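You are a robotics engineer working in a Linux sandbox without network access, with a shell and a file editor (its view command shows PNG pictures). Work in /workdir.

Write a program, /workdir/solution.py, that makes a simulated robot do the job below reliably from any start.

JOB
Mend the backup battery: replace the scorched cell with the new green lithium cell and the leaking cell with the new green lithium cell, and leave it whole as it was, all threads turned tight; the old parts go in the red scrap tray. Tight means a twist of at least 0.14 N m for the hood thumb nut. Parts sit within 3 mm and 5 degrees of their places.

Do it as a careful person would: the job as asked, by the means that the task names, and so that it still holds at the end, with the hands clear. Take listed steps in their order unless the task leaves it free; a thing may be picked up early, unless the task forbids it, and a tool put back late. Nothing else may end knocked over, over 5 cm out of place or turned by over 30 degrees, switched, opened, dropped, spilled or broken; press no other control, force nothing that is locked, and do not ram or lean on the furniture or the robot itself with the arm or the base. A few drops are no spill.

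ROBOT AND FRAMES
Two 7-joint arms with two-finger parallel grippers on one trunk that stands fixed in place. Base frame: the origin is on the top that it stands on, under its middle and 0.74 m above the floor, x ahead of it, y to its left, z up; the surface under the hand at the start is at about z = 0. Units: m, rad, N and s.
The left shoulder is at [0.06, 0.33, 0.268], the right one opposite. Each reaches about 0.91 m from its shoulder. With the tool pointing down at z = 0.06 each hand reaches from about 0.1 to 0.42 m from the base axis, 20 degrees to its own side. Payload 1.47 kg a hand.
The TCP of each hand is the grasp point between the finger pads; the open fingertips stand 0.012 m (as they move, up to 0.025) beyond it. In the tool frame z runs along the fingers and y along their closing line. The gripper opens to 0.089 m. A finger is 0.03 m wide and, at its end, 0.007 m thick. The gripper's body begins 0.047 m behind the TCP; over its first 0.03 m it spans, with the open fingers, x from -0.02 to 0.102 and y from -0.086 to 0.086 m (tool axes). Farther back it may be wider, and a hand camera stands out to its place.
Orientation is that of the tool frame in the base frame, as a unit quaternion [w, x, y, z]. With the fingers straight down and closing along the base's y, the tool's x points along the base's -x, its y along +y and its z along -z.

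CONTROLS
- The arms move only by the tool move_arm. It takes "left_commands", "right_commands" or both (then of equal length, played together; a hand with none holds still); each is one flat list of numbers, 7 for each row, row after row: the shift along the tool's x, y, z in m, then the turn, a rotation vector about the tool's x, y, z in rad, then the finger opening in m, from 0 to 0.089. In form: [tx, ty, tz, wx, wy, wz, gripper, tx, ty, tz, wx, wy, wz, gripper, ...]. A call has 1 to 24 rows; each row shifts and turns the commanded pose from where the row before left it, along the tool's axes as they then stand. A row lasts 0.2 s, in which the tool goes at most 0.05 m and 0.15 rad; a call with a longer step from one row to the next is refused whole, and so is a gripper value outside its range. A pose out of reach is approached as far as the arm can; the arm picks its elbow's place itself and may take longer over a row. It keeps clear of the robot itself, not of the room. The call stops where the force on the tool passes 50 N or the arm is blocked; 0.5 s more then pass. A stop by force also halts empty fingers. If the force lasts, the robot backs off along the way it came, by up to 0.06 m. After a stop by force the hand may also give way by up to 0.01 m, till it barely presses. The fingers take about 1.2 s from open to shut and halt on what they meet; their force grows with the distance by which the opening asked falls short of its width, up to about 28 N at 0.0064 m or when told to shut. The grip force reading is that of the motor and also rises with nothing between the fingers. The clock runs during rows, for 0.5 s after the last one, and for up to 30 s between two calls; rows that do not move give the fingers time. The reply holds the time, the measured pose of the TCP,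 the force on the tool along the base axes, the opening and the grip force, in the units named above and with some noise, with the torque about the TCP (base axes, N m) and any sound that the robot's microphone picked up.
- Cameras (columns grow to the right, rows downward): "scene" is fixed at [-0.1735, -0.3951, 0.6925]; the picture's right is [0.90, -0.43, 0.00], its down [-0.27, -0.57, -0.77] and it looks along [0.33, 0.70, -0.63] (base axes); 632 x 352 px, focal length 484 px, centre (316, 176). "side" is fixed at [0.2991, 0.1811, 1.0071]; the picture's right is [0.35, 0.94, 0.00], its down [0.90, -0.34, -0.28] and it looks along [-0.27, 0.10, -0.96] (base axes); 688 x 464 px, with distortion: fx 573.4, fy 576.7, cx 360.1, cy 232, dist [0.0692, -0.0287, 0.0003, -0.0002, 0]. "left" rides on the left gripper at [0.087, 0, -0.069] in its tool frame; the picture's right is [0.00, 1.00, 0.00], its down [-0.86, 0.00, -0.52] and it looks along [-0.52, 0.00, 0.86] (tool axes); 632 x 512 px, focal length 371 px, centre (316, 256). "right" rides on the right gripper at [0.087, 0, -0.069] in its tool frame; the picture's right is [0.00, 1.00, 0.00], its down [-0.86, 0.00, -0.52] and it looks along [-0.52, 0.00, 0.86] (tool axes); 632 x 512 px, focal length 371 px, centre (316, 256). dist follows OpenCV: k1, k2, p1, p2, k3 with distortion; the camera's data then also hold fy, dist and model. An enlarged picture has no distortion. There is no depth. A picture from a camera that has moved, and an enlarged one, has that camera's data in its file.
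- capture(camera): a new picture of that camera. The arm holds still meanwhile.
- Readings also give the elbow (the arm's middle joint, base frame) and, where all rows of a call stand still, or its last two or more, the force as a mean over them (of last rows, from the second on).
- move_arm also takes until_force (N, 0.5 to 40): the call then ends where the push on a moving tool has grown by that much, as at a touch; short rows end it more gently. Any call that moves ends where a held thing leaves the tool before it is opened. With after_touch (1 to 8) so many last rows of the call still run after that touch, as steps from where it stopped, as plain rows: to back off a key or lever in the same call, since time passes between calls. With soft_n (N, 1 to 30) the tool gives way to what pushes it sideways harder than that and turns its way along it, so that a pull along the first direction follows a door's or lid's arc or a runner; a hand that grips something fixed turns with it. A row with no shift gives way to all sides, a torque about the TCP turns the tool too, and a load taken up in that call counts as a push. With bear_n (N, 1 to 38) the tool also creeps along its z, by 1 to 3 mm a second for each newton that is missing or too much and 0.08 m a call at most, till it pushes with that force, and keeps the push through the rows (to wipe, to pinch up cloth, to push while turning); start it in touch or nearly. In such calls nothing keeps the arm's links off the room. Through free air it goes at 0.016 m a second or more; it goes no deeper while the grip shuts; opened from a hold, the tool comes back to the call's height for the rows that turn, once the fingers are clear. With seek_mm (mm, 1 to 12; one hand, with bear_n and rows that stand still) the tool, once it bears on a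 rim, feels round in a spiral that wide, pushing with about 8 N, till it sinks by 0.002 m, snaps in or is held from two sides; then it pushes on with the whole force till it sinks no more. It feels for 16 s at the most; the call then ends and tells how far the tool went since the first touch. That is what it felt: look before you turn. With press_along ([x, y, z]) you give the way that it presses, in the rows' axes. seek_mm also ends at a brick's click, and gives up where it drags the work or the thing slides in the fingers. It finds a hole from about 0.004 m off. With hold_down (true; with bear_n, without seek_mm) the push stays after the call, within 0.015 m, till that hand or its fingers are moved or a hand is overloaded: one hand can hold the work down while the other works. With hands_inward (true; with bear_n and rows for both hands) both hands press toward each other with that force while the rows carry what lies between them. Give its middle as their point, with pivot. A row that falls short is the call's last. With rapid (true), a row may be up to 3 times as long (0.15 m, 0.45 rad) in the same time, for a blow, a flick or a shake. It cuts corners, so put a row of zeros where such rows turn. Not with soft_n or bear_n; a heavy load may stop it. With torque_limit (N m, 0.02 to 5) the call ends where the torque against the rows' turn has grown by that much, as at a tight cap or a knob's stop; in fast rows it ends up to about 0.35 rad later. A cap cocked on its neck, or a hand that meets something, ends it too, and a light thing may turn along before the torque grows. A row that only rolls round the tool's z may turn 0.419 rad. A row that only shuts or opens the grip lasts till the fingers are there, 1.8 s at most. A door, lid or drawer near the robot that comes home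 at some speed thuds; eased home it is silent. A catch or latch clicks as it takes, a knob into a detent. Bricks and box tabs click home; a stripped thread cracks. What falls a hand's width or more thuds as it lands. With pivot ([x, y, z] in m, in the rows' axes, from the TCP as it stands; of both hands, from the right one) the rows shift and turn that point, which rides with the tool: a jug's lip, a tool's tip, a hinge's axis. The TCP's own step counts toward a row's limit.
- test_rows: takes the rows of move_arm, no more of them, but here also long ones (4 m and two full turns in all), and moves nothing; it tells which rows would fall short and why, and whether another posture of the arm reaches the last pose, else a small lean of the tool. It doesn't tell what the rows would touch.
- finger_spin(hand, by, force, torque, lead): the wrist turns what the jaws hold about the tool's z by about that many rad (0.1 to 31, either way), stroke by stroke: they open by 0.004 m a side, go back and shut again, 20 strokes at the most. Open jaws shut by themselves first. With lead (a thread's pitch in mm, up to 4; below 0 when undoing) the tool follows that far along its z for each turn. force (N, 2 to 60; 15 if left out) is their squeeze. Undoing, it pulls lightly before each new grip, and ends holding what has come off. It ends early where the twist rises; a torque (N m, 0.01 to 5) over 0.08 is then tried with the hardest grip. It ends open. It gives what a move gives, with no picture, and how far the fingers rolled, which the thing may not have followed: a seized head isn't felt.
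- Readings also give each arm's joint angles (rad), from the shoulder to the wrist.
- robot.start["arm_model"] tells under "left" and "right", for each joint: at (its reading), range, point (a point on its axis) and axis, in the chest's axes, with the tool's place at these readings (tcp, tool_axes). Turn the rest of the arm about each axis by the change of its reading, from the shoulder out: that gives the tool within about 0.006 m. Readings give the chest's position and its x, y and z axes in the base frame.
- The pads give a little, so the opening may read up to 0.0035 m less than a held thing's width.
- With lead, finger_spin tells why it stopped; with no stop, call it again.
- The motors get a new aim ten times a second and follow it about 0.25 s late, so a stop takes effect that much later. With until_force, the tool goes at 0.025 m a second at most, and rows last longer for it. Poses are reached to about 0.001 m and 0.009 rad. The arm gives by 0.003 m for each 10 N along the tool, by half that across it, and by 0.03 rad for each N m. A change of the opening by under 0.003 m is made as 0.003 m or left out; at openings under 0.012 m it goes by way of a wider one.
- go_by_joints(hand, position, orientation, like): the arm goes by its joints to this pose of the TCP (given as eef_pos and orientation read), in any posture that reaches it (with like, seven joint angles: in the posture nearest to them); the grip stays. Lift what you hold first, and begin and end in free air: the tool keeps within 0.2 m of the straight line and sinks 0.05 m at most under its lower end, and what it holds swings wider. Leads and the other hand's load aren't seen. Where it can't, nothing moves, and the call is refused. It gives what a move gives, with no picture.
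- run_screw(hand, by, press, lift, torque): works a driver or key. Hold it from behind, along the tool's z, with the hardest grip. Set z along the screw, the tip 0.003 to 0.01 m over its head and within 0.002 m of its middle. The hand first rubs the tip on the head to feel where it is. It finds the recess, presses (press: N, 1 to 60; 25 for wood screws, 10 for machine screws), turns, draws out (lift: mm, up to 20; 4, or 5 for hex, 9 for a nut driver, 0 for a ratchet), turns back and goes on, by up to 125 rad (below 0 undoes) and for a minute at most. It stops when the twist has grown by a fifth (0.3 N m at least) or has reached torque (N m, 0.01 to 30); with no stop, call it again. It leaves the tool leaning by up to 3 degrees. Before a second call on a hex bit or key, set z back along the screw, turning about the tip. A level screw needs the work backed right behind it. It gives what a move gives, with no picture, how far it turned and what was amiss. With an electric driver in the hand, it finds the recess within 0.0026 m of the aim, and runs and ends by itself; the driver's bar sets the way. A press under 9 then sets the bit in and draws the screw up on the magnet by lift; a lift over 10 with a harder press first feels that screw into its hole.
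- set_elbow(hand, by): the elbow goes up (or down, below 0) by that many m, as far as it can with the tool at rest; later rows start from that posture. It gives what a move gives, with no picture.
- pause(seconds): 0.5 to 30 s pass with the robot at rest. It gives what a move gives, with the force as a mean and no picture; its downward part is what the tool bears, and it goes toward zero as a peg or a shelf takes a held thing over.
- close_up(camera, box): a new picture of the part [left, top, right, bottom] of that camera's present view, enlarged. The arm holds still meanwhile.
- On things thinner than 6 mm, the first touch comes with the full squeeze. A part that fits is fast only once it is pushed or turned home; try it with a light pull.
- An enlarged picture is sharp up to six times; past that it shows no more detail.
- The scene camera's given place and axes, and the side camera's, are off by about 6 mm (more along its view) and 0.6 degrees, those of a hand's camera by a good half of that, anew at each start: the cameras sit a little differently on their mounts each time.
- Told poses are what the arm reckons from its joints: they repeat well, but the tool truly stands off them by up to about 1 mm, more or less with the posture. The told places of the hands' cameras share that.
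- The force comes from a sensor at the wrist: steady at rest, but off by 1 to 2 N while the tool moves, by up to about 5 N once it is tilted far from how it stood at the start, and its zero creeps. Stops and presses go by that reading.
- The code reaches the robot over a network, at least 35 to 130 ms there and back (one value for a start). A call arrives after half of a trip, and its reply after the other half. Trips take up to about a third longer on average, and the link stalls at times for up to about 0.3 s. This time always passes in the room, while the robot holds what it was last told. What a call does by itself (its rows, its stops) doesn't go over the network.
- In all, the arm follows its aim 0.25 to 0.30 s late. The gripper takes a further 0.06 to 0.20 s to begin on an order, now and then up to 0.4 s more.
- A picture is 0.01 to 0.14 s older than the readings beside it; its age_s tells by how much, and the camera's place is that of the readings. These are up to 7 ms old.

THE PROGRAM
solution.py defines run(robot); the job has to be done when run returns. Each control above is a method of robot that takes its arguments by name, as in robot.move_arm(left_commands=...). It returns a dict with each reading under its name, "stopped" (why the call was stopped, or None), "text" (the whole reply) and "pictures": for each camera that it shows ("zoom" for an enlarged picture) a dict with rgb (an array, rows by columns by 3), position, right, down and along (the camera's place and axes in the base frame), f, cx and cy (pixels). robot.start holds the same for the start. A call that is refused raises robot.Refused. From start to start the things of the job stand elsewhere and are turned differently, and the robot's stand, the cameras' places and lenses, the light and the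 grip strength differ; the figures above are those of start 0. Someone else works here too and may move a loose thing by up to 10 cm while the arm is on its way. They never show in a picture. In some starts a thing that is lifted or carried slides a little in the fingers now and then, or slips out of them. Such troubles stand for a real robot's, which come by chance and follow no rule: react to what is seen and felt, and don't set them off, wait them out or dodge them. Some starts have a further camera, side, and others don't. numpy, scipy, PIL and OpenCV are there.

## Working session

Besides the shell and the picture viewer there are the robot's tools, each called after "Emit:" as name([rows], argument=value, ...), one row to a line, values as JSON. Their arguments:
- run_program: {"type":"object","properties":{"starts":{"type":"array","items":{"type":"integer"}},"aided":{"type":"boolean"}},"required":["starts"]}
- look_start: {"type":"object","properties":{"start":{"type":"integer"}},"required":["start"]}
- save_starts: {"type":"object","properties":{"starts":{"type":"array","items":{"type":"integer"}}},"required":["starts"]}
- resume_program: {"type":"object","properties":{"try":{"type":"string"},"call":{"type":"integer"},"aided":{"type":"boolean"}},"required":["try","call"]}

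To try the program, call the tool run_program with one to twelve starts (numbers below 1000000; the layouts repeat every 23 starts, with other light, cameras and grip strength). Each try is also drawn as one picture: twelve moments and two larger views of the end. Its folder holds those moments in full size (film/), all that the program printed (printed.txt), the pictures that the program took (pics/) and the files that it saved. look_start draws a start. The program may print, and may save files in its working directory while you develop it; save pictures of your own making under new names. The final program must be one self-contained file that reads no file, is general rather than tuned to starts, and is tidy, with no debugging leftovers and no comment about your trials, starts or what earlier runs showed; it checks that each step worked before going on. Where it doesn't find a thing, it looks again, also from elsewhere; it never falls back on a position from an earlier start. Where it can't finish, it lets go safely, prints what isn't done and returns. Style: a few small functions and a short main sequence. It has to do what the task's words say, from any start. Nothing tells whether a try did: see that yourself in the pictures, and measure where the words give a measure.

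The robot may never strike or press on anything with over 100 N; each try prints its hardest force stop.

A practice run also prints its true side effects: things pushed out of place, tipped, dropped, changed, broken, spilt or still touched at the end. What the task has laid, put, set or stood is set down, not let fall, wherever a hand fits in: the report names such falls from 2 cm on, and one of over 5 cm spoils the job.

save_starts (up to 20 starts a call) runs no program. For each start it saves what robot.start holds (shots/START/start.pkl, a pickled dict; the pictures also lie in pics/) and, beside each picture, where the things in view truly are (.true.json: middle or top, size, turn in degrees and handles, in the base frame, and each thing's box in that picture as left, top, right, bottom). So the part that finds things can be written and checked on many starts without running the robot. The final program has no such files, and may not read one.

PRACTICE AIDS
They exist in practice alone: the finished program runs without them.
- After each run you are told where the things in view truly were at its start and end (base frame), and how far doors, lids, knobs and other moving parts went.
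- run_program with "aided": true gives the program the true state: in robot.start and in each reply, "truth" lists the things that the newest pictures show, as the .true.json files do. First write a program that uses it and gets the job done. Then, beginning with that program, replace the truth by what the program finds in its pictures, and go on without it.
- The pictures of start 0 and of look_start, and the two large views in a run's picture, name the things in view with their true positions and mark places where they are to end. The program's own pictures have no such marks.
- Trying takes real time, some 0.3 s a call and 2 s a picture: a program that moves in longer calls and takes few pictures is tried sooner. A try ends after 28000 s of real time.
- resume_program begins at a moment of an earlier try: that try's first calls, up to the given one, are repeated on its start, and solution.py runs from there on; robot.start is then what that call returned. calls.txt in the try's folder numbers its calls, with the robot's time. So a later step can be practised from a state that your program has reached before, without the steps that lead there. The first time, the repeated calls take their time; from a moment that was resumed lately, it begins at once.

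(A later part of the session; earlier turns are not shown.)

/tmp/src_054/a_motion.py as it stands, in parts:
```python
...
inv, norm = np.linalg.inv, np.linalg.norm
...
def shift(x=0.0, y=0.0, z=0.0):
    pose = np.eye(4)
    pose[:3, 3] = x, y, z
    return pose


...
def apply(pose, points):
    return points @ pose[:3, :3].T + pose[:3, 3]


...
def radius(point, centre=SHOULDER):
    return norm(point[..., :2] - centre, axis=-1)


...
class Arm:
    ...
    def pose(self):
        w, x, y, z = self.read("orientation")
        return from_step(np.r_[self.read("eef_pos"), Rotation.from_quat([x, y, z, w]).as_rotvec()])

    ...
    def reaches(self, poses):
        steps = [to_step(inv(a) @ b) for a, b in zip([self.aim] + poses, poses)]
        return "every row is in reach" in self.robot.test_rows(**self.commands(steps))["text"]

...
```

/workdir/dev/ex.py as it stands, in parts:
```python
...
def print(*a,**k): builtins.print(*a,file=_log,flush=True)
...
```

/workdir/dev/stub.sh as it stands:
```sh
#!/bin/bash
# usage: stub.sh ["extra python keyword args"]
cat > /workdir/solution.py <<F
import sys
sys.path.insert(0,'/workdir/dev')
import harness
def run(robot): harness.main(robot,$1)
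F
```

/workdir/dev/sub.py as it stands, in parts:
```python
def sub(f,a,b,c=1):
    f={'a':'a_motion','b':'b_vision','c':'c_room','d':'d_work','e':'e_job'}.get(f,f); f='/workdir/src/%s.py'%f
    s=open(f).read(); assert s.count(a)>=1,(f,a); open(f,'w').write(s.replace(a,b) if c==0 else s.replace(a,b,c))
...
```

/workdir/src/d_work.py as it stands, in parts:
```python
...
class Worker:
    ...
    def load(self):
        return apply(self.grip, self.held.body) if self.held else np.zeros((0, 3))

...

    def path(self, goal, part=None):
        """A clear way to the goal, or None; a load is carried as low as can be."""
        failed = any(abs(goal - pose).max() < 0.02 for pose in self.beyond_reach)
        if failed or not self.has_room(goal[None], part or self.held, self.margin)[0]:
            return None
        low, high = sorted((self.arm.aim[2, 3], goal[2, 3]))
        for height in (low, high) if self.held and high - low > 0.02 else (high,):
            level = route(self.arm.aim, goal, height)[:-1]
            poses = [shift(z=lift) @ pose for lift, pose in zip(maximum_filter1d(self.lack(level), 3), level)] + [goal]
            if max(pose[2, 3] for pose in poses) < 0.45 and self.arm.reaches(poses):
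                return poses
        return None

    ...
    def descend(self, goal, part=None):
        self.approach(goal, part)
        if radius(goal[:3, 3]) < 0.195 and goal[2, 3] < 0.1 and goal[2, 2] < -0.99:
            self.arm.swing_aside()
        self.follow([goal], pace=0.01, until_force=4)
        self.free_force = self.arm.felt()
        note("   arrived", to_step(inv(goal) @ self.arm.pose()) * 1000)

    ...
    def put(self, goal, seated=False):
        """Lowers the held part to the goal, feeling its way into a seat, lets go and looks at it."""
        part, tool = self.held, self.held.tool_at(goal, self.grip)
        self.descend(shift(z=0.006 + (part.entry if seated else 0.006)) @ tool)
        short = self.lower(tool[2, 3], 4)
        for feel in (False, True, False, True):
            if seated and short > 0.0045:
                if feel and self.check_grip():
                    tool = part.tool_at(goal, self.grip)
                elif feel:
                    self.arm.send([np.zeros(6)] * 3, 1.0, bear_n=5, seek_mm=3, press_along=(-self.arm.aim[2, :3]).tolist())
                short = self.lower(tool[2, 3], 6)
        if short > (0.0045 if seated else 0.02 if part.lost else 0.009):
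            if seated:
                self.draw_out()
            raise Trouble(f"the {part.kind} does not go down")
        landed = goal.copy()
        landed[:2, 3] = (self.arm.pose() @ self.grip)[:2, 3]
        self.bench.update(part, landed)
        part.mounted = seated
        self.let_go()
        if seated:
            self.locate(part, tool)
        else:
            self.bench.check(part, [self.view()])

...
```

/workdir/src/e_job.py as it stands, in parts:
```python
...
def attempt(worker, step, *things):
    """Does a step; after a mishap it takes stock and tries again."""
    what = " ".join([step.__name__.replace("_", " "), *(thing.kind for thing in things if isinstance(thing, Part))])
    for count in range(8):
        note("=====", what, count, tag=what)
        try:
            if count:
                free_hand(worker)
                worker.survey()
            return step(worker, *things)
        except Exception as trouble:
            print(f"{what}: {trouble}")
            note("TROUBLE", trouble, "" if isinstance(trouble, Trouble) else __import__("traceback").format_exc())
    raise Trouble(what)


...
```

```bash
cd /workdir && cp -r src /tmp/src_055 && cat dev/harness.py | cut -c1-220; cat dev/sub.py
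```

```text
import time, pickle, numpy as np, builtins, os, glob, traceback, sys, shutil
_log=open('log.txt','w')
def log(*a): builtins.print(*a,file=_log,flush=True)
def fmt(x):
    if isinstance(x,(float,np.floating)): return '%.3f'%x
    if isinstance(x,np.ndarray): return '['+' '.join(('%.4f' if np.max(np.abs(x))<0.7 else '%.2f')%v for v in x.ravel())+']'
    return str(x)
STATE={'tag':'','worker':None,'proxy':None}
def note(*a,tag=None):
    if tag: STATE['tag']=tag; a=(*a,'@%d'%STATE['proxy'].n)
    log(*[fmt(x) for x in a])
class Done(BaseException): pass
class Proxy:
    def __init__(s,robot,n=0):
        s.r=robot; s.start=robot.start; s.Refused=robot.Refused; s.n=n; s.t0=time.time(); s.last=robot.start; s.tests=0; s.why=''
        os.makedirs('data',exist_ok=True)
    def __getattr__(s,name):
        f=getattr(s.r,name)
        def g(**k):
            s.n+=1
            try: r=f(**k)
            except s.Refused as e:
                log('#%d'%s.n,name,'REFUSED',e); raise
            if name=='test_rows':
                if 'every row' not in r['text']: s.tests+=1; s.why=r['text'][:160].replace('\n',' ')
                return r
            if s.tests: log('   (%d tests failed; last: %s)'%(s.tests,s.why)); s.tests=0
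            if name in('capture','close_up'):
                import cv2
                w=STATE['worker']; pic=dict(list(r['pictures'].values())[0]); pic['png']=cv2.imencode('.png',pic.pop('rgb'))[1]
                st=dict(wood=w.wood,mount=STATE['View'].mount,held=w.held and w.bench.parts.index(w.held),grip=w.grip,parts=[(p.kind,p.pose,p.mounted,p.seat) for p in w.bench.parts]) if w else {}
                pickle.dump(dict(pic=pic,truth=r.get('truth'),tag=STATE['tag'],state=st,reply={a:b for a,b in s.last.items() if a not in('pictures','truth','text','arm_model')}),open('data/%04d.pkl'%s.n,'wb'))
                log('#%d'%s.n,name)
            else:
                h='right' if ('right_commands' in k or k.get('hand')=='right') else 'left'
                s.last=r
                known=('time_s','left_','right_','chest','stopped')
                extra=[l[:150] for l in r['text'].split('\n') if l and not l.startswith(known) and 'joints allow' not in l and 'head pan' not in l and name!='set_elbow']
                kk={a:b for a,b in k.items() if 'commands' not in a and a not in('like','orientation','hand','press_along')}
                n=len(k.get(h+'_commands',[]))//7
                log('#%d'%s.n,'%.0f/%.0f'%(r['time_s'],time.time()-s.t0),name[:4],h[0],n,kk or '','p',r[h+'_eef_pos'],'F',r[h+'_contact_force'],'Tz',r[h+'_ft_torque'][2],'w',r[h+'_gripper_width'],'J',[round(j,1) for j in
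            return r
        return g
def main(robot,patch=None,resume=None,stop=999,drop=None,lose=None,scramble=None):
    """resume=(run dir name, call number): skips the attempts before that call."""
    src='\n'.join(open(f).read() for f in sorted(glob.glob('/workdir/src/*.py')))
    open('source.py','w').write(src); STATE['stop']=stop.get(which(robot),999) if isinstance(stop,dict) else stop; STATE['drop']=drop
    G={'note':note,'__name__':'job'}; exec(compile(src,'source.py','exec'),G)
    init=G['Worker'].__init__
    def grab(self,r): init(self,r); STATE['worker']=self
    G['Worker'].__init__=grab; STATE['View']=G['View']
    p=Proxy(robot,resume[1] if resume else 0); STATE['proxy']=p
    att=G['attempt']; count=[0]
    if scramble and not resume:
        import scramble as S
        try: S.scramble(G,p,which(robot),note,log,scramble)
        except Exception: log(traceback.format_exc()); print('SCRAMBLE FAILED'); return
    if resume: G['clear_right_arm']=lambda w:None
    def attempt(worker,step,*things):
        b=worker.bench; i=count[0]; count[0]+=1
        if resume:
            f='/workdir/runs/%s/data/after_%02d.pk'%(resume[0],i)
            if os.path.exists(f) and pickle.load(open(f,'rb'))['n']<=resume[1]:
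                shutil.copy(f,'data/'); return restore(G,worker,f)
        if i>=STATE.get('stop',999): raise Done()
        if resume and lose and not STATE.get('lost'):
            STATE['lost']=1; q=things[0]; q.mounted=False; q.lose(); worker.survey()
        res=att(worker,step,*things); import resource; log('rss',resource.getrusage(resource.RUSAGE_SELF).ru_maxrss//1024,'cpu %.0f'%time.process_time())
        pickle.dump(dict(n=p.n,res=[b.parts.index(q) for q in res] if isinstance(res,(list,tuple)) else (res and b.parts.index(res)),home=b.home,parts=[dict(vars(q)) for q in b.parts],heights=b.room and b.room.heights,wo
        return res
    G['attempt']=attempt
    if patch: patch(G)
    if drop: inject(G,list(drop.get(which(robot),[])) if isinstance(drop,dict) else list(drop))
    try: G['run'](p)
    except Done: log('DONE')
    except Exception:
        log(traceback.format_exc()); raise
def restore(G,worker,file):
    s=pickle.load(open(file,'rb')); b=worker.bench
    for q,d in zip(b.parts,s['parts']): q.pose,q.mounted,q.seat=d['pose'],d['mounted'],d['seat']
    b.home=s.get('home'); b.room=G['Room']([]); b.room.heights=s['heights']; worker.wood=s['wood']; G['View'].mount=s['mount']; G['View'].calibrated=True; worker.arm.opening=s['opening']
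    if b.first_views is None:
        from load import shots
        run=file.split('/')[3]; run=STATE.get('first',run)
        b.first_views=[G['View'](d['pic'],s['wood']) for d in shots(run,0,40)][:10]
    return [b.parts[i] for i in s['res']] if isinstance(s['res'],list) else (s['res'] and b.parts[s['res']])

def inject(G,plan):
    """plan: (kind, mode, value): at the next park of that kind, drop it with a tilt, or lay it upside down."""
    park=G['Worker'].park; shift,turn=G['shift'],G['turn']
    def hooked(w,*a):
        if plan and w.held.kind==plan[0][0]:
            kind,mode,val=plan.pop(0); part=w.held; note('INJECT',kind,mode,val)
            if mode=='flip':
                f=part.flipped; part.flipped=part.upright
                try: G['turn_over'](w)
                finally: part.flipped=f
                park(w); part.lose(); raise G['Trouble']('injected flip')
            if mode=='beside':
                B=w.bench.battery.pose; d,h,tilt=val; up=shift(z=0.02)@w.arm.aim; off=min((B[:3,1]*d,-B[:3,1]*d),key=lambda o:G['radius'](B[:3,3]+o))
                if d<0: off=-off
                g=shift(*off)@up; g[2,3]=max(g[2,3],0.15); g2=g.copy(); g2[2,3]=h
                w.follow([up,g,g2@turn(y=tilt)]); w.arm.fingers(part.width+0.012); w.arm.felt(); w.arm.move([g]); w.arm.fingers(0.0); w.check_hold()
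            goal=w.reachable([w.bench.free_poses(part,part.upright,w.grip)],margin=0.012)@G['inv'](w.grip)
            tilt,height,dx,dy=val
            w.approach(goal); w.follow([shift(dx,dy,height+0.08)@goal,shift(dx,dy,height)@goal@turn(y=tilt)])
            w.arm.fingers(0.06); w.arm.felt(); w.arm.fingers(0.0); w.check_hold()
        return park(w,*a)
    G['Worker'].park=hooked

def which(robot):
    import re
    m=re.search(r'start(\d+)',os.getcwd()); log('cwd',os.getcwd())
    return int(m.group(1)) if m else -1
def sub(f,a,b,c=1):
    f={'a':'a_motion','b':'b_vision','c':'c_room','d':'d_work','e':'e_job'}.get(f,f); f='/workdir/src/%s.py'%f
    s=open(f).read(); assert s.count(a)>=1,(f,a); open(f,'w').write(s.replace(a,b) if c==0 else s.replace(a,b,c))
def between(f,a,b,new):
    f={'a':'a_motion','b':'b_vision','c':'c_room','d':'d_work','e':'e_job'}.get(f,f); f='/workdir/src/%s.py'%f
    s=open(f).read(); i=s.index(a); j=s.index(b,i+1) if b else len(s); open(f,'w').write(s[:i]+new+s[j:])
```

```bash
cd /workdir && python3 - <<'E'
import json,glob,numpy as np
seen={}
for d in glob.glob('shots/*'):
    n=int(d.split('/')[1])
    for f in glob.glob(d+'/pics/*.true.json')+glob.glob(d+'/*.true.json'):
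        t=json.load(open(f))
        t=t if isinstance(t,list) else t.get('things',t)
        for o in t:
            if 'battery base' in o.get('name',''):
                seen[n%23]=o
k=list(seen)[0]; print(seen[k])
E
```

```text
{'name': 'backup battery base', 'centre': [0.317, 0.258, 0.054], 'size': [0.176, 0.064, 0.107], 'yaw': -94.0, 'tilt': 0, 'foot_top_z': [0.0, 0.107], 'box': [0, 12, 149, 100]}
```

```bash
cd /workdir && python3 - <<'E'
import json,glob,numpy as np
seen={}
for d in glob.glob('shots/*'):
    n=int(d.split('/')[1])
    for f in glob.glob(d+'/pics/*.true.json')+glob.glob(d+'/*.true.json'):
        t=json.load(open(f))
        t=t if isinstance(t,list) else t.get('things',t)
        for o in t:
            if 'battery base' in o.get('name',''):
                seen[n%23]=(n,o)
for k in sorted(seen):
    n,o=seen[k]; a=np.radians(o['yaw']); R=np.array([[np.cos(a),-np.sin(a)],[np.sin(a),np.cos(a)]])
    P=np.array([(x,y) for x in np.linspace(-.088,.088,40) for y in (-.032,0,.032)])@R.T+o['centre'][:2]
    print(k,n,o['centre'][:2],o['yaw'],'gap %.3f'%np.linalg.norm(P-(0.06,0.33),axis=1).min(),'r %.3f'%np.linalg.norm(np.array(o['centre'][:2])-(0.06,0.33)))
E
```

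```text
0 322 [0.161, 0.168] -100.0 gap 0.110 r 0.191
1 1 [0.28, 0.077] -66.0 gap 0.242 r 0.335
2 324 [0.13, 0.164] -124.0 gap 0.119 r 0.180
3 325 [0.317, 0.258] -94.0 gap 0.229 r 0.267
4 4 [0.302, 0.164] -113.0 gap 0.256 r 0.293
5 350 [0.145, 0.067] -86.0 gap 0.184 r 0.276
6 328 [0.259, 0.248] -92.0 gap 0.170 r 0.215
7 7 [0.313, 0.306] -95.0 gap 0.222 r 0.254
8 353 [0.286, 0.42] -79.0 gap 0.207 r 0.243
9 9 [0.083, 0.149] -106.0 gap 0.089 r 0.182
10 309 [0.278, 0.198] -88.0 gap 0.188 r 0.255
11 310 [0.191, 0.165] -95.0 gap 0.130 r 0.211
12 12 [0.271, 0.179] -110.0 gap 0.218 r 0.259
13 312 [0.272, 0.181] -53.0 gap 0.166 r 0.259
14 359 [0.222, 0.178] -64.0 gap 0.129 r 0.222
15 15 [0.281, 0.09] -72.0 gap 0.233 r 0.326
16 16 [0.301, 0.161] -86.0 gap 0.219 r 0.294
17 339 [0.288, 0.159] -91.0 gap 0.214 r 0.285
18 18 [0.111, 0.163] -114.0 gap 0.093 r 0.175
19 19 [0.253, 0.174] -130.0 gap 0.216 r 0.248
20 342 [0.143, 0.078] -75.0 gap 0.178 r 0.265
21 343 [0.111, 0.162] -81.0 gap 0.086 r 0.176
22 22 [0.278, 0.083] -82.0 gap 0.239 r 0.329
```

```bash
cd /workdir && PYTHONPATH=dev python3 - <<'E'
from sub import *
sub('d','''    def path(self, goal, part=None):''','''    def grazes_column(self, poses):
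        """Whether the load would come too near the arm's column; the arm keeps only its hand clear of it."""
        load = self.load()
        gaps = [radius(apply(pose, load)).min(initial=1) for pose in (self.arm.aim, *poses)]
        return min(gaps) < min(0.068 if self.held is self.bench.battery else 0.085, gaps[0] - 0.003)

    def path(self, goal, part=None):''')
sub('d','''            if max(pose[2, 3] for pose in poses) < 0.45 and self.arm.reaches(poses):''','''            if max(pose[2, 3] for pose in poses) < 0.45 and not self.grazes_column(poses) and self.arm.reaches(poses):''')
sub('d','''        self.descend(shift(z=0.006 + (part.entry if seated else 0.006)) @ tool)
''','''        slack = 0.0045 if seated else 0.022 if part.lost else 0.009
        self.descend(shift(z=0.006 + part.entry if seated else 0.003 + slack) @ tool)
''')
sub('d','''            if seated and short > 0.0045:''','''            if seated and short > slack:''')
sub('d','''        if short > (0.0045 if seated else 0.02 if part.lost else 0.009):''','''        if short > slack:''')
sub('e','''            print(f"{what}: {trouble}")
''','''            print(f"{what}: {trouble}")
            if worker.held and count:
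                worker.held.lost = True
''')
E
grep -n "lost" src/*.py | cut -c1-170
```

```text
src/c_room.py:49:        self.kind, self.seat, self.mounted, self.lost = kind, seat, seat is not None, False
src/c_room.py:63:        self.pose, self.last, self.lost = None, self.pose, True
src/c_room.py:66:        return self.lost and self.entry > 0 and not self.mounted
src/c_room.py:154:        """Likely poses of a part that rests on the bench, or on something if it was lost; best first."""
src/c_room.py:156:        poses = np.tile(np.eye(4), (100000 if part.lost else 50000, 1, 1))
src/c_room.py:237:        part.lost |= bool(0.3 < quality < 0.5 and part.entry and not part.cell and not part.mounted)
src/c_room.py:257:            return not any(other.covers(part.middle(pose), 0.003 + 0.004 * part.lost + 0.009 * (other.kind == part.kind == "nut"))
src/c_room.py:261:            agreement = self.room.agreement(apply(pose, part.body), known, 1 if earlier else 0.1 + 0.3 * part.lost)
src/c_room.py:305:            for earlier, least in [(self.first_views, 0.17)] * part.lost + [((), 0.28 + 0.05 * part.lost)]:
src/d_work.py:200:            part.lost = True
src/d_work.py:283:        slack = 0.0045 if seated else 0.022 if part.lost else 0.009
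src/e_job.py:334:                worker.held.lost = True
```

```bash
cd /workdir && dev/stub.sh "scramble=0.6" && cat solution.py
```

```text
import sys
sys.path.insert(0,'/workdir/dev')
import harness
def run(robot): harness.main(robot,scramble=0.6)
```

Emit:
run_program(starts=[400,404,408,409,410,411,413,414], aided=true)

```text
start 400: the program ran to its end; ended at 353 s after 705 calls; force stops 0; side effects: none; picture: runs/058_start400/film.png
truly, at the start (base frame, m): backup battery base middle [0.083, 0.149, 0.054], turned -106.0 degrees; green lithium cell middle [0.235, 0.35, 0.033], turned 143.0 degrees; green lithium cell middle [0.189, 0.41, 0.039], turned -130.0 degrees; red contact board middle [0.083, 0.149, 0.083], turned -106.0 degrees; grey battery hood middle [0.083, 0.149, 0.082], turned -106.0 degrees; hood thumb nut middle [0.103, 0.221, 0.1], turned -106.0 degrees; hood thumb nut middle [0.063, 0.078, 0.1], turned -106.0 degrees; red scrap tray top [0.268, -0.038, 0.004], turned 68.0 degrees; battery leaflet middle [0.5, 0.107, 0.133], turned -94.0 degrees; blue cloth middle [0.431, 0.475, 0.022], its own corners [[0.35, 0.514, 0.009], [0.375, 0.484, 0.001], [0.477, 0.376, 0.001], [0.423, 0.557, 0.006]], 21% lying open; teal t-shirt middle [0.479, -0.233, 0.035], its own corners (two of the hem, then the upper outer ends) [[0.56, -0.238, 0.002], [0.484, -0.256, 0.001], [0.463, -0.135, 0.001], [0.54, -0.306, 0.003]], the middle of its top edge [0.387, -0.181, 0.002], 17% lying open; red scrap tray middle [0.268, -0.038, 0.014], turned -112.0 degrees; new cell holder middle [0.167, 0.4, 0.01], turned -81.0 degrees; six pole terminal middle [0.188, 0.252, 0.011], turned -92.0 degrees
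truly, at the end (base frame, m): backup battery base middle [0.294, 0.32, 0.054], turned -132.0 degrees; green lithium cell middle [0.102, 0.455, 0.009], turned 169.0 degrees; green lithium cell middle [0.267, 0.446, 0.009], turned -158.0 degrees; red contact board middle [0.294, 0.32, 0.083], turned -132.0 degrees; grey battery hood middle [0.294, 0.32, 0.082], turned -132.0 degrees; hood thumb nut middle [0.344, 0.375, 0.1], turned -132.0 degrees; hood thumb nut middle [0.244, 0.266, 0.1], turned -132.0 degrees; leaking cell middle [0.264, 0.287, 0.043], turned -132.0 degrees; red scrap tray top [0.268, -0.038, 0.004], turned 68.0 degrees; new cell holder middle [0.167, 0.4, 0.01], turned -81.0 degrees; six pole terminal middle [0.188, 0.252, 0.011], turned -92.0 degrees; folded teal t-shirt middle [0.293, -0.461, 0.031], turned -89.0 degrees; folded teal t-shirt middle [0.301, -0.456, 0.01], turned -91.0 degrees; blue cloth middle [0.431, 0.475, 0.022], its own corners [[0.35, 0.514, 0.009], [0.375, 0.484, 0.001], [0.477, 0.376, 0.001], [0.423, 0.557, 0.006]], 21% lying open; relay box middle [0.228, -0.248, 0.013], turned -90.0 degrees; teal t-shirt middle [0.479, -0.233, 0.035], its own corners (two of the hem, then the upper outer ends) [[0.56, -0.238, 0.002], [0.484, -0.256, 0.001], [0.463, -0.135, 0.001], [0.54, -0.306, 0.003]], the middle of its top edge [0.387, -0.181, 0.002], 17% lying open
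place new cell: the new cell is out of reach
SCRAMBLE FAILED

start 404: the program ran to its end; ended at 1468 s after 1264 calls; force stops 0; side effects: none; picture: runs/058_start404/film.png
truly, at the start (base frame, m): backup battery base middle [0.272, 0.181, 0.054], turned -53.0 degrees; green lithium cell middle [0.245, 0.217, 0.043], turned -53.0 degrees; green lithium cell middle [0.224, 0.42, 0.033], turned 68.0 degrees; green lithium cell middle [0.281, 0.169, 0.043], turned -53.0 degrees; green lithium cell middle [0.145, 0.495, 0.033], turned 104.0 degrees; red contact board middle [0.272, 0.181, 0.083], turned -53.0 degrees; grey battery hood middle [0.272, 0.181, 0.082], turned -53.0 degrees; hood thumb nut middle [0.227, 0.24, 0.1], turned -53.0 degrees; hood thumb nut middle [0.316, 0.121, 0.1], turned -53.0 degrees; scorched cell middle [0.263, 0.193, 0.043], turned -53.0 degrees; leaking cell middle [0.299, 0.145, 0.043], turned -53.0 degrees; red scrap tray top [0.189, -0.031, 0.004], turned 68.0 degrees; battery leaflet middle [0.491, 0.188, 0.133], turned -92.0 degrees; blue cloth middle [0.43, 0.525, 0.022], its own corners [[0.35, 0.565, 0.009], [0.375, 0.535, 0.001], [0.477, 0.426, 0.001], [0.423, 0.607, 0.006]], 21% lying open; red scrap tray middle [0.189, -0.031, 0.014], turned -112.0 degrees; teal t-shirt middle [0.479, -0.183, 0.035], its own corners (two of the hem, then the upper outer ends) [[0.56, -0.187, 0.002], [0.484, -0.206, 0.001], [0.463, -0.084, 0.001], [0.54, -0.256, 0.003]], the middle of its top edge [0.387, -0.13, 0.002], 17% lying open
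truly, at the end (base frame, m): backup battery base middle [0.292, 0.299, 0.054], turned -67.0 degrees; green lithium cell middle [0.275, 0.341, 0.043], turned -67.0 degrees; green lithium cell middle [0.287, 0.313, 0.043], turned 121.0 degrees; green lithium cell middle [0.31, 0.258, 0.043], turned -81.0 degrees; red contact board middle [0.293, 0.299, 0.083], turned -67.0 degrees; grey battery hood middle [0.293, 0.299, 0.082], turned -68.0 degrees; hood thumb nut middle [0.264, 0.368, 0.1], turned 115.0 degrees; hood thumb nut middle [0.321, 0.231, 0.1], turned -161.0 degrees; scorched cell middle [0.166, -0.023, 0.037], turned -90.0 degrees; leaking cell middle [0.212, -0.04, 0.037], turned -90.0 degrees; red scrap tray top [0.189, -0.031, 0.004], turned 68.0 degrees; folded teal t-shirt middle [0.293, -0.411, 0.031], turned -89.0 degrees; six pole terminal middle [0.188, 0.302, 0.011], turned -92.0 degrees; new cell holder middle [0.156, 0.394, 0.01], turned -100.0 degrees; folded teal t-shirt middle [0.301, -0.406, 0.01], turned -91.0 degrees; battery leaflet middle [0.491, 0.188, 0.133], turned -92.0 degrees
SCRAMBLED battery(296,299,54) r238 yaw115; cell(241,519,32) r261 yaw-102; cell(161,501,8) r199 yaw63;
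The battery is mended.

start 408: the program ran to its end; ended at 1805 s after 1797 calls; force stops 0; side effects: none; picture: runs/058_start408/film.png
truly, at the start (base frame, m): backup battery base middle [0.288, 0.159, 0.054], turned -91.0 degrees; green lithium cell middle [0.289, 0.204, 0.043], turned -91.0 degrees; green lithium cell middle [0.192, 0.228, 0.009], turned 118.0 degrees; green lithium cell middle [0.288, 0.144, 0.043], turned -91.0 degrees; green lithium cell middle [0.241, 0.288, 0.009], turned 16.0 degrees; red contact board middle [0.288, 0.159, 0.083], turned -91.0 degrees; grey battery hood middle [0.288, 0.159, 0.082], turned -91.0 degrees; hood thumb nut middle [0.289, 0.233, 0.1], turned -91.0 degrees; hood thumb nut middle [0.287, 0.085, 0.1], turned -91.0 degrees; scorched cell middle [0.288, 0.174, 0.043], turned -91.0 degrees; leaking cell middle [0.287, 0.114, 0.043], turned -91.0 degrees; red scrap tray top [0.135, -0.041, 0.004], turned -176.0 degrees; battery leaflet middle [0.438, 0.059, 0.133], turned -90.0 degrees; blue cloth middle [0.43, 0.425, 0.022], its own corners [[0.35, 0.465, 0.009], [0.375, 0.435, 0.001], [0.477, 0.326, 0.001], [0.423, 0.507, 0.006]], 21% lying open; new cell holder middle [0.209, 0.365, 0.01], turned -74.0 degrees; six pole terminal middle [0.192, 0.194, 0.011], turned -95.0 degrees
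truly, at the end (base frame, m): backup battery base middle [0.285, 0.209, 0.054], turned -93.0 degrees; green lithium cell middle [0.288, 0.254, 0.043], turned -93.0 degrees; green lithium cell middle [0.286, 0.225, 0.043], turned -44.0 degrees; green lithium cell middle [0.285, 0.194, 0.043], turned -93.0 degrees; green lithium cell middle [0.282, 0.164, 0.043], turned -71.0 degrees; red contact board middle [0.286, 0.209, 0.083], turned -93.0 degrees; grey battery hood middle [0.285, 0.209, 0.082], turned -93.0 degrees; hood thumb nut middle [0.289, 0.283, 0.1], turned 73.0 degrees; hood thumb nut middle [0.281, 0.135, 0.1], turned 161.0 degrees; scorched cell middle [0.132, -0.016, 0.037], turned -90.0 degrees; leaking cell middle [0.154, -0.039, 0.037], turned -53.0 degrees; red scrap tray top [0.135, -0.041, 0.004], turned -176.0 degrees; folded teal t-shirt middle [0.293, -0.511, 0.031], turned -89.0 degrees; battery leaflet middle [0.438, 0.059, 0.133], turned -90.0 degrees; folded teal t-shirt middle [0.302, -0.506, 0.01], turned -91.0 degrees; blue cloth middle [0.43, 0.425, 0.022], its own corners [[0.35, 0.465, 0.009], [0.375, 0.435, 0.001], [0.477, 0.326, 0.001], [0.423, 0.507, 0.006]], 21% lying open
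place new cell: there is no clear way down
place new cell: the new cell has left the fingers
SCRAMBLED battery(292,209,53) r262 yaw90; cell(228,272,32) r177 yaw18; cell(278,386,9) r225 yaw169;
The battery is mended.

start 409: the program ran to its end; ended at 1726 s after 2249 calls; force stops 0; side effects: none; picture: runs/058_start409/film.png
truly, at the start (base frame, m): backup battery base middle [0.111, 0.163, 0.054], turned -114.0 degrees; green lithium cell middle [0.111, 0.462, 0.009], turned 85.0 degrees; green lithium cell middle [0.236, 0.473, 0.033], turned 112.0 degrees; grey battery hood middle [0.111, 0.163, 0.082], turned -114.0 degrees; hood thumb nut middle [0.141, 0.231, 0.1], turned -114.0 degrees; hood thumb nut middle [0.081, 0.095, 0.1], turned -114.0 degrees; red scrap tray top [0.203, -0.029, 0.004], turned 87.0 degrees; battery leaflet middle [0.464, 0.165, 0.133], turned -94.0 degrees; blue cloth middle [0.43, 0.525, 0.022], its own corners [[0.35, 0.565, 0.009], [0.375, 0.535, 0.001], [0.477, 0.426, 0.001], [0.423, 0.607, 0.006]], 21% lying open; new cell holder middle [0.183, 0.42, 0.01], turned -95.0 degrees; six pole terminal middle [0.188, 0.302, 0.011], turned -92.0 degrees; teal t-shirt middle [0.479, -0.183, 0.035], its own corners (two of the hem, then the upper outer ends) [[0.56, -0.187, 0.002], [0.484, -0.206, 0.001], [0.463, -0.084, 0.001], [0.54, -0.256, 0.003]], the middle of its top edge [0.387, -0.13, 0.002], 17% lying open; red scrap tray middle [0.203, -0.029, 0.014], turned -93.0 degrees; relay box middle [0.228, -0.198, 0.013], turned -90.0 degrees
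truly, at the end (base frame, m): backup battery base middle [0.196, 0.188, 0.054], turned -80.0 degrees; green lithium cell middle [0.203, 0.143, 0.043], turned -111.0 degrees; green lithium cell middle [0.193, 0.202, 0.043], turned -170.0 degrees; grey battery hood middle [0.196, 0.188, 0.082], turned -80.0 degrees; hood thumb nut middle [0.183, 0.261, 0.1], turned 87.0 degrees; hood thumb nut middle [0.208, 0.115, 0.1], turned 65.0 degrees; scorched cell middle [0.203, -0.009, 0.037], turned -91.0 degrees; leaking cell middle [0.2, -0.049, 0.037], turned -90.0 degrees; red scrap tray top [0.203, -0.029, 0.004], turned 87.0 degrees; folded teal t-shirt middle [0.293, -0.411, 0.031], turned -89.0 degrees; six pole terminal middle [0.188, 0.302, 0.011], turned -92.0 degrees; folded teal t-shirt middle [0.301, -0.406, 0.01], turned -91.0 degrees; battery leaflet middle [0.464, 0.165, 0.133], turned -94.0 degrees; red scrap tray middle [0.203, -0.029, 0.014], turned -93.0 degrees; new cell holder middle [0.183, 0.42, 0.01], turned -95.0 degrees; relay box middle [0.228, -0.198, 0.013], turned -90.0 degrees
place new cell: there is no clear way down
SCRAMBLED battery(196,187,54) r198 yaw100; cell(276,419,9) r234 yaw1; cell(265,500,32) r266 yaw45;
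The battery is mended.

start 410: the program ran to its end; ended at 1687 s after 1717 calls; force stops 0; side effects: none; picture: runs/058_start410/film.png
truly, at the start (base frame, m): backup battery base middle [0.253, 0.174, 0.054], turned -130.0 degrees; green lithium cell middle [0.282, 0.208, 0.043], turned -130.0 degrees; green lithium cell middle [0.154, 0.515, 0.009], turned 9.0 degrees; green lithium cell middle [0.243, 0.163, 0.043], turned -130.0 degrees; green lithium cell middle [0.206, 0.369, 0.033], turned -16.0 degrees; red contact board middle [0.253, 0.174, 0.083], turned -130.0 degrees; grey battery hood middle [0.253, 0.174, 0.082], turned -130.0 degrees; hood thumb nut middle [0.301, 0.231, 0.1], turned -130.0 degrees; hood thumb nut middle [0.205, 0.118, 0.1], turned -130.0 degrees; scorched cell middle [0.263, 0.186, 0.043], turned -130.0 degrees; leaking cell middle [0.224, 0.14, 0.043], turned -130.0 degrees; red scrap tray top [0.166, -0.03, 0.004], turned 102.0 degrees; battery leaflet middle [0.471, 0.156, 0.133], turned -90.0 degrees; blue cloth middle [0.431, 0.525, 0.022], its own corners [[0.35, 0.564, 0.009], [0.375, 0.534, 0.001], [0.477, 0.426, 0.001], [0.423, 0.607, 0.006]], 21% lying open; teal t-shirt middle [0.479, -0.183, 0.035], its own corners (two of the hem, then the upper outer ends) [[0.56, -0.188, 0.002], [0.484, -0.206, 0.001], [0.463, -0.085, 0.001], [0.54, -0.256, 0.003]], the middle of its top edge [0.387, -0.131, 0.002], 17% lying open; new cell holder middle [0.188, 0.432, 0.01], turned -90.0 degrees
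truly, at the end (base frame, m): backup battery base middle [0.292, 0.193, 0.054], turned -72.0 degrees; green lithium cell middle [0.278, 0.235, 0.043], turned -72.0 degrees; green lithium cell middle [0.306, 0.15, 0.043], turned -117.0 degrees; green lithium cell middle [0.296, 0.178, 0.043], turned -72.0 degrees; green lithium cell middle [0.287, 0.207, 0.043], turned -180.0 degrees; red contact board middle [0.292, 0.192, 0.083], turned -72.0 degrees; grey battery hood middle [0.291, 0.192, 0.082], turned -72.0 degrees; hood thumb nut middle [0.269, 0.263, 0.1], turned 66.0 degrees; hood thumb nut middle [0.314, 0.122, 0.1], turned 66.0 degrees; scorched cell middle [0.161, -0.01, 0.037], turned -90.0 degrees; leaking cell middle [0.171, -0.049, 0.037], turned -90.0 degrees; red scrap tray top [0.166, -0.03, 0.004], turned 102.0 degrees; folded teal t-shirt middle [0.293, -0.411, 0.031], turned -89.0 degrees; six pole terminal middle [0.188, 0.302, 0.011], turned -92.0 degrees; folded teal t-shirt middle [0.301, -0.406, 0.01], turned -91.0 degrees; new cell holder middle [0.188, 0.432, 0.01], turned -90.0 degrees
place new cell: there is no clear way down
place new cell: there is no clear way down
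SCRAMBLED battery(293,194,53) r270 yaw-73; cell(269,465,33) r249 yaw-115; cell(214,344,9) r155 yaw-170;
The battery is mended.

start 411: the program ran to its end; ended at 1462 s after 1258 calls; force stops 0; side effects: none; picture: runs/058_start411/film.png
truly, at the start (base frame, m): backup battery base middle [0.143, 0.078, 0.054], turned -75.0 degrees; green lithium cell middle [0.237, 0.384, 0.033], turned -30.0 degrees; green lithium cell middle [0.147, 0.063, 0.043], turned -75.0 degrees; green lithium cell middle [0.161, 0.286, 0.039], turned -3.0 degrees; red contact board middle [0.143, 0.078, 0.083], turned -75.0 degrees; grey battery hood middle [0.143, 0.078, 0.082], turned -75.0 degrees; hood thumb nut middle [0.124, 0.149, 0.1], turned -75.0 degrees; hood thumb nut middle [0.162, 0.006, 0.1], turned -75.0 degrees; scorched cell middle [0.139, 0.092, 0.043], turned -75.0 degrees; leaking cell middle [0.154, 0.034, 0.043], turned -75.0 degrees; red scrap tray top [0.173, -0.113, 0.004], turned 77.0 degrees; battery leaflet middle [0.449, 0.075, 0.133], turned -95.0 degrees; blue cloth middle [0.431, 0.425, 0.022], its own corners [[0.35, 0.464, 0.009], [0.375, 0.434, 0.001], [0.477, 0.326, 0.001], [0.423, 0.507, 0.006]], 21% lying open; teal t-shirt middle [0.479, -0.283, 0.035], its own corners (two of the hem, then the upper outer ends) [[0.56, -0.288, 0.002], [0.484, -0.306, 0.001], [0.463, -0.185, 0.001], [0.54, -0.356, 0.003]], the middle of its top edge [0.387, -0.231, 0.002], 17% lying open
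truly, at the end (base frame, m): backup battery base middle [0.114, 0.174, 0.054], turned -65.0 degrees; green lithium cell middle [0.095, 0.214, 0.043], turned -65.0 degrees; green lithium cell middle [0.133, 0.132, 0.043], turned 148.0 degrees; green lithium cell middle [0.108, 0.187, 0.043], turned -110.0 degrees; red contact board middle [0.114, 0.173, 0.083], turned -65.0 degrees; grey battery hood middle [0.114, 0.173, 0.082], turned -65.0 degrees; hood thumb nut middle [0.083, 0.24, 0.1], turned 50.0 degrees; hood thumb nut middle [0.146, 0.107, 0.1], turned 70.0 degrees; scorched cell middle [0.178, -0.093, 0.037], turned -90.0 degrees; leaking cell middle [0.196, -0.118, 0.037], turned -61.0 degrees; red scrap tray top [0.173, -0.113, 0.004], turned 77.0 degrees; six pole terminal middle [0.188, 0.202, 0.011], turned -92.0 degrees; folded teal t-shirt middle [0.293, -0.511, 0.031], turned -89.0 degrees; folded teal t-shirt middle [0.301, -0.506, 0.01], turned -91.0 degrees; new cell holder middle [0.174, 0.337, 0.01], turned -78.0 degrees; relay box middle [0.228, -0.298, 0.013], turned -90.0 degrees
SCRAMBLED battery(115,174,53) r165 yaw116; cell(274,362,8) r216 yaw-153; cell(221,405,32) r177 yaw-78;
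The battery is mended.

start 413: the program ran to its end; ended at 208 s after 176 calls; force stops 0; side effects: bb cell1 is still touched; picture: runs/058_start413/film.png
truly, at the start (base frame, m): backup battery base middle [0.278, 0.083, 0.054], turned -82.0 degrees; green lithium cell middle [0.272, 0.128, 0.043], turned -82.0 degrees; green lithium cell middle [0.13, 0.259, 0.009], turned -84.0 degrees; green lithium cell middle [0.28, 0.068, 0.043], turned -82.0 degrees; green lithium cell middle [0.261, 0.347, 0.009], turned -91.0 degrees; red contact board middle [0.278, 0.083, 0.083], turned -82.0 degrees; grey battery hood middle [0.278, 0.083, 0.082], turned -82.0 degrees; hood thumb nut middle [0.268, 0.157, 0.1], turned -82.0 degrees; hood thumb nut middle [0.288, 0.01, 0.1], turned -82.0 degrees; scorched cell middle [0.276, 0.098, 0.043], turned -82.0 degrees; leaking cell middle [0.284, 0.039, 0.043], turned -82.0 degrees; red scrap tray top [0.135, -0.054, 0.004], turned -16.0 degrees; battery leaflet middle [0.448, 0.048, 0.133], turned -90.0 degrees; blue cloth middle [0.431, 0.425, 0.022], its own corners [[0.35, 0.464, 0.009], [0.375, 0.434, 0.001], [0.477, 0.326, 0.001], [0.423, 0.507, 0.006]], 21% lying open; teal t-shirt middle [0.479, -0.283, 0.035], its own corners (two of the hem, then the upper outer ends) [[0.56, -0.288, 0.002], [0.484, -0.306, 0.001], [0.463, -0.185, 0.001], [0.54, -0.356, 0.003]], the middle of its top edge [0.387, -0.231, 0.002], 17% lying open
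truly, at the end (base frame, m): backup battery base middle [0.278, 0.083, 0.054], turned -82.0 degrees; green lithium cell middle [0.272, 0.128, 0.043], turned -82.0 degrees; green lithium cell middle [0.173, 0.488, 0.539], turned 144.0 degrees; green lithium cell middle [0.28, 0.068, 0.043], turned -82.0 degrees; green lithium cell middle [0.296, 0.352, 0.033], turned 128.0 degrees; red contact board middle [0.278, 0.083, 0.083], turned -82.0 degrees; grey battery hood middle [0.278, 0.083, 0.082], turned -82.0 degrees; hood thumb nut middle [0.268, 0.157, 0.1], turned -82.0 degrees; hood thumb nut middle [0.288, 0.01, 0.1], turned -82.0 degrees; scorched cell middle [0.276, 0.098, 0.043], turned -82.0 degrees; leaking cell middle [0.284, 0.039, 0.043], turned -82.0 degrees; red scrap tray top [0.135, -0.054, 0.004], turned -16.0 degrees; folded teal t-shirt middle [0.293, -0.511, 0.031], turned -89.0 degrees; folded teal t-shirt middle [0.301, -0.506, 0.01], turned -91.0 degrees; relay box middle [0.228, -0.298, 0.013], turned -90.0 degrees; teal t-shirt middle [0.479, -0.283, 0.035], its own corners (two of the hem, then the upper outer ends) [[0.56, -0.288, 0.002], [0.484, -0.306, 0.001], [0.463, -0.185, 0.001], [0.54, -0.356, 0.003]], the middle of its top edge [0.387, -0.231, 0.002], 17% lying open
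stand up spares: there is no clear way down
stand up spares: there is no place for the new cell
stand up spares: there is no place for the new cell
stand up spares: there is no place for the new cell
stand up spares: there is no place for the new cell
stand up spares: there is no place for the new cell
stand up spares: there is no place for the new cell
stand up spares: there is no place for the new cell
SCRAMBLE FAILED

start 414: the program ran to its end; ended at 55 s after 47 calls; force stops 0; side effects: none; picture: runs/058_start414/film.png
truly, at the start (base frame, m): backup battery base middle [0.161, 0.168, 0.054], turned -100.0 degrees; green lithium cell middle [0.207, 0.379, 0.033], turned 14.0 degrees; green lithium cell middle [0.131, 0.492, 0.033], turned -34.0 degrees; red contact board middle [0.161, 0.168, 0.083], turned -100.0 degrees; grey battery hood middle [0.161, 0.168, 0.082], turned -100.0 degrees; hood thumb nut middle [0.174, 0.241, 0.1], turned -100.0 degrees; hood thumb nut middle [0.148, 0.095, 0.1], turned -100.0 degrees; red scrap tray top [0.232, -0.02, 0.004], turned 86.0 degrees; battery leaflet middle [0.428, 0.209, 0.133], turned -91.0 degrees; blue cloth middle [0.43, 0.525, 0.022], its own corners [[0.35, 0.565, 0.009], [0.375, 0.535, 0.001], [0.477, 0.426, 0.001], [0.423, 0.607, 0.006]], 21% lying open; red scrap tray middle [0.232, -0.02, 0.014], turned -94.0 degrees; teal t-shirt middle [0.479, -0.183, 0.035], its own corners (two of the hem, then the upper outer ends) [[0.56, -0.187, 0.002], [0.484, -0.206, 0.001], [0.463, -0.084, 0.001], [0.54, -0.256, 0.003]], the middle of its top edge [0.387, -0.13, 0.002], 17% lying open; new cell holder middle [0.225, 0.473, 0.01], turned -83.0 degrees; relay box middle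 [0.228, -0.198, 0.013], turned -90.0 degrees
truly, at the end (base frame, m): backup battery base middle [0.161, 0.168, 0.054], turned -100.0 degrees; green lithium cell middle [0.207, 0.379, 0.033], turned 14.0 degrees; green lithium cell middle [0.131, 0.492, 0.033], turned -34.0 degrees; red contact board middle [0.161, 0.168, 0.083], turned -100.0 degrees; grey battery hood middle [0.161, 0.168, 0.082], turned -100.0 degrees; hood thumb nut middle [0.174, 0.241, 0.1], turned -100.0 degrees; hood thumb nut middle [0.148, 0.095, 0.1], turned -100.0 degrees; red scrap tray top [0.232, -0.02, 0.004], turned 86.0 degrees; teal t-shirt middle [0.479, -0.183, 0.035], its own corners (two of the hem, then the upper outer ends) [[0.56, -0.187, 0.002], [0.484, -0.206, 0.001], [0.463, -0.084, 0.001], [0.54, -0.256, 0.003]], the middle of its top edge [0.387, -0.13, 0.002], 17% lying open; red scrap tray middle [0.232, -0.02, 0.014], turned -94.0 degrees; battery leaflet middle [0.428, 0.209, 0.133], turned -91.0 degrees; relay box middle [0.228, -0.198, 0.013], turned -90.0 degrees
survey: the arm stopped: stopped in row 9 (right hand): the arm was blocked (hand on the other arm)
survey: the arm stopped: stopped in row 4 (left hand): the force on the tool changed by as much as was asked (hand on the other arm)
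survey: the arm stopped: stopped in row 3 (left hand): the force on the tool changed by as much as was asked (hand on the other arm)
survey: the arm stopped: stopped in row 3 (left hand): the force on the tool changed by as much as was asked (hand on the other arm)
survey: the arm stopped: stopped in row 3 (left hand): the force on the tool changed by as much as was asked (hand on the other arm)
survey: the arm stopped: stopped in row 3 (left hand): the force on the tool changed by as much as was asked (hand on the other arm)
survey: the arm stopped: stopped in row 3 (left hand): the force on the tool changed by as much as was asked (hand on the other arm)
survey: the arm stopped: stopped in row 3 (left hand): the force on the tool changed by as much as was asked (hand on the other arm)
SCRAMBLE FAILED
```

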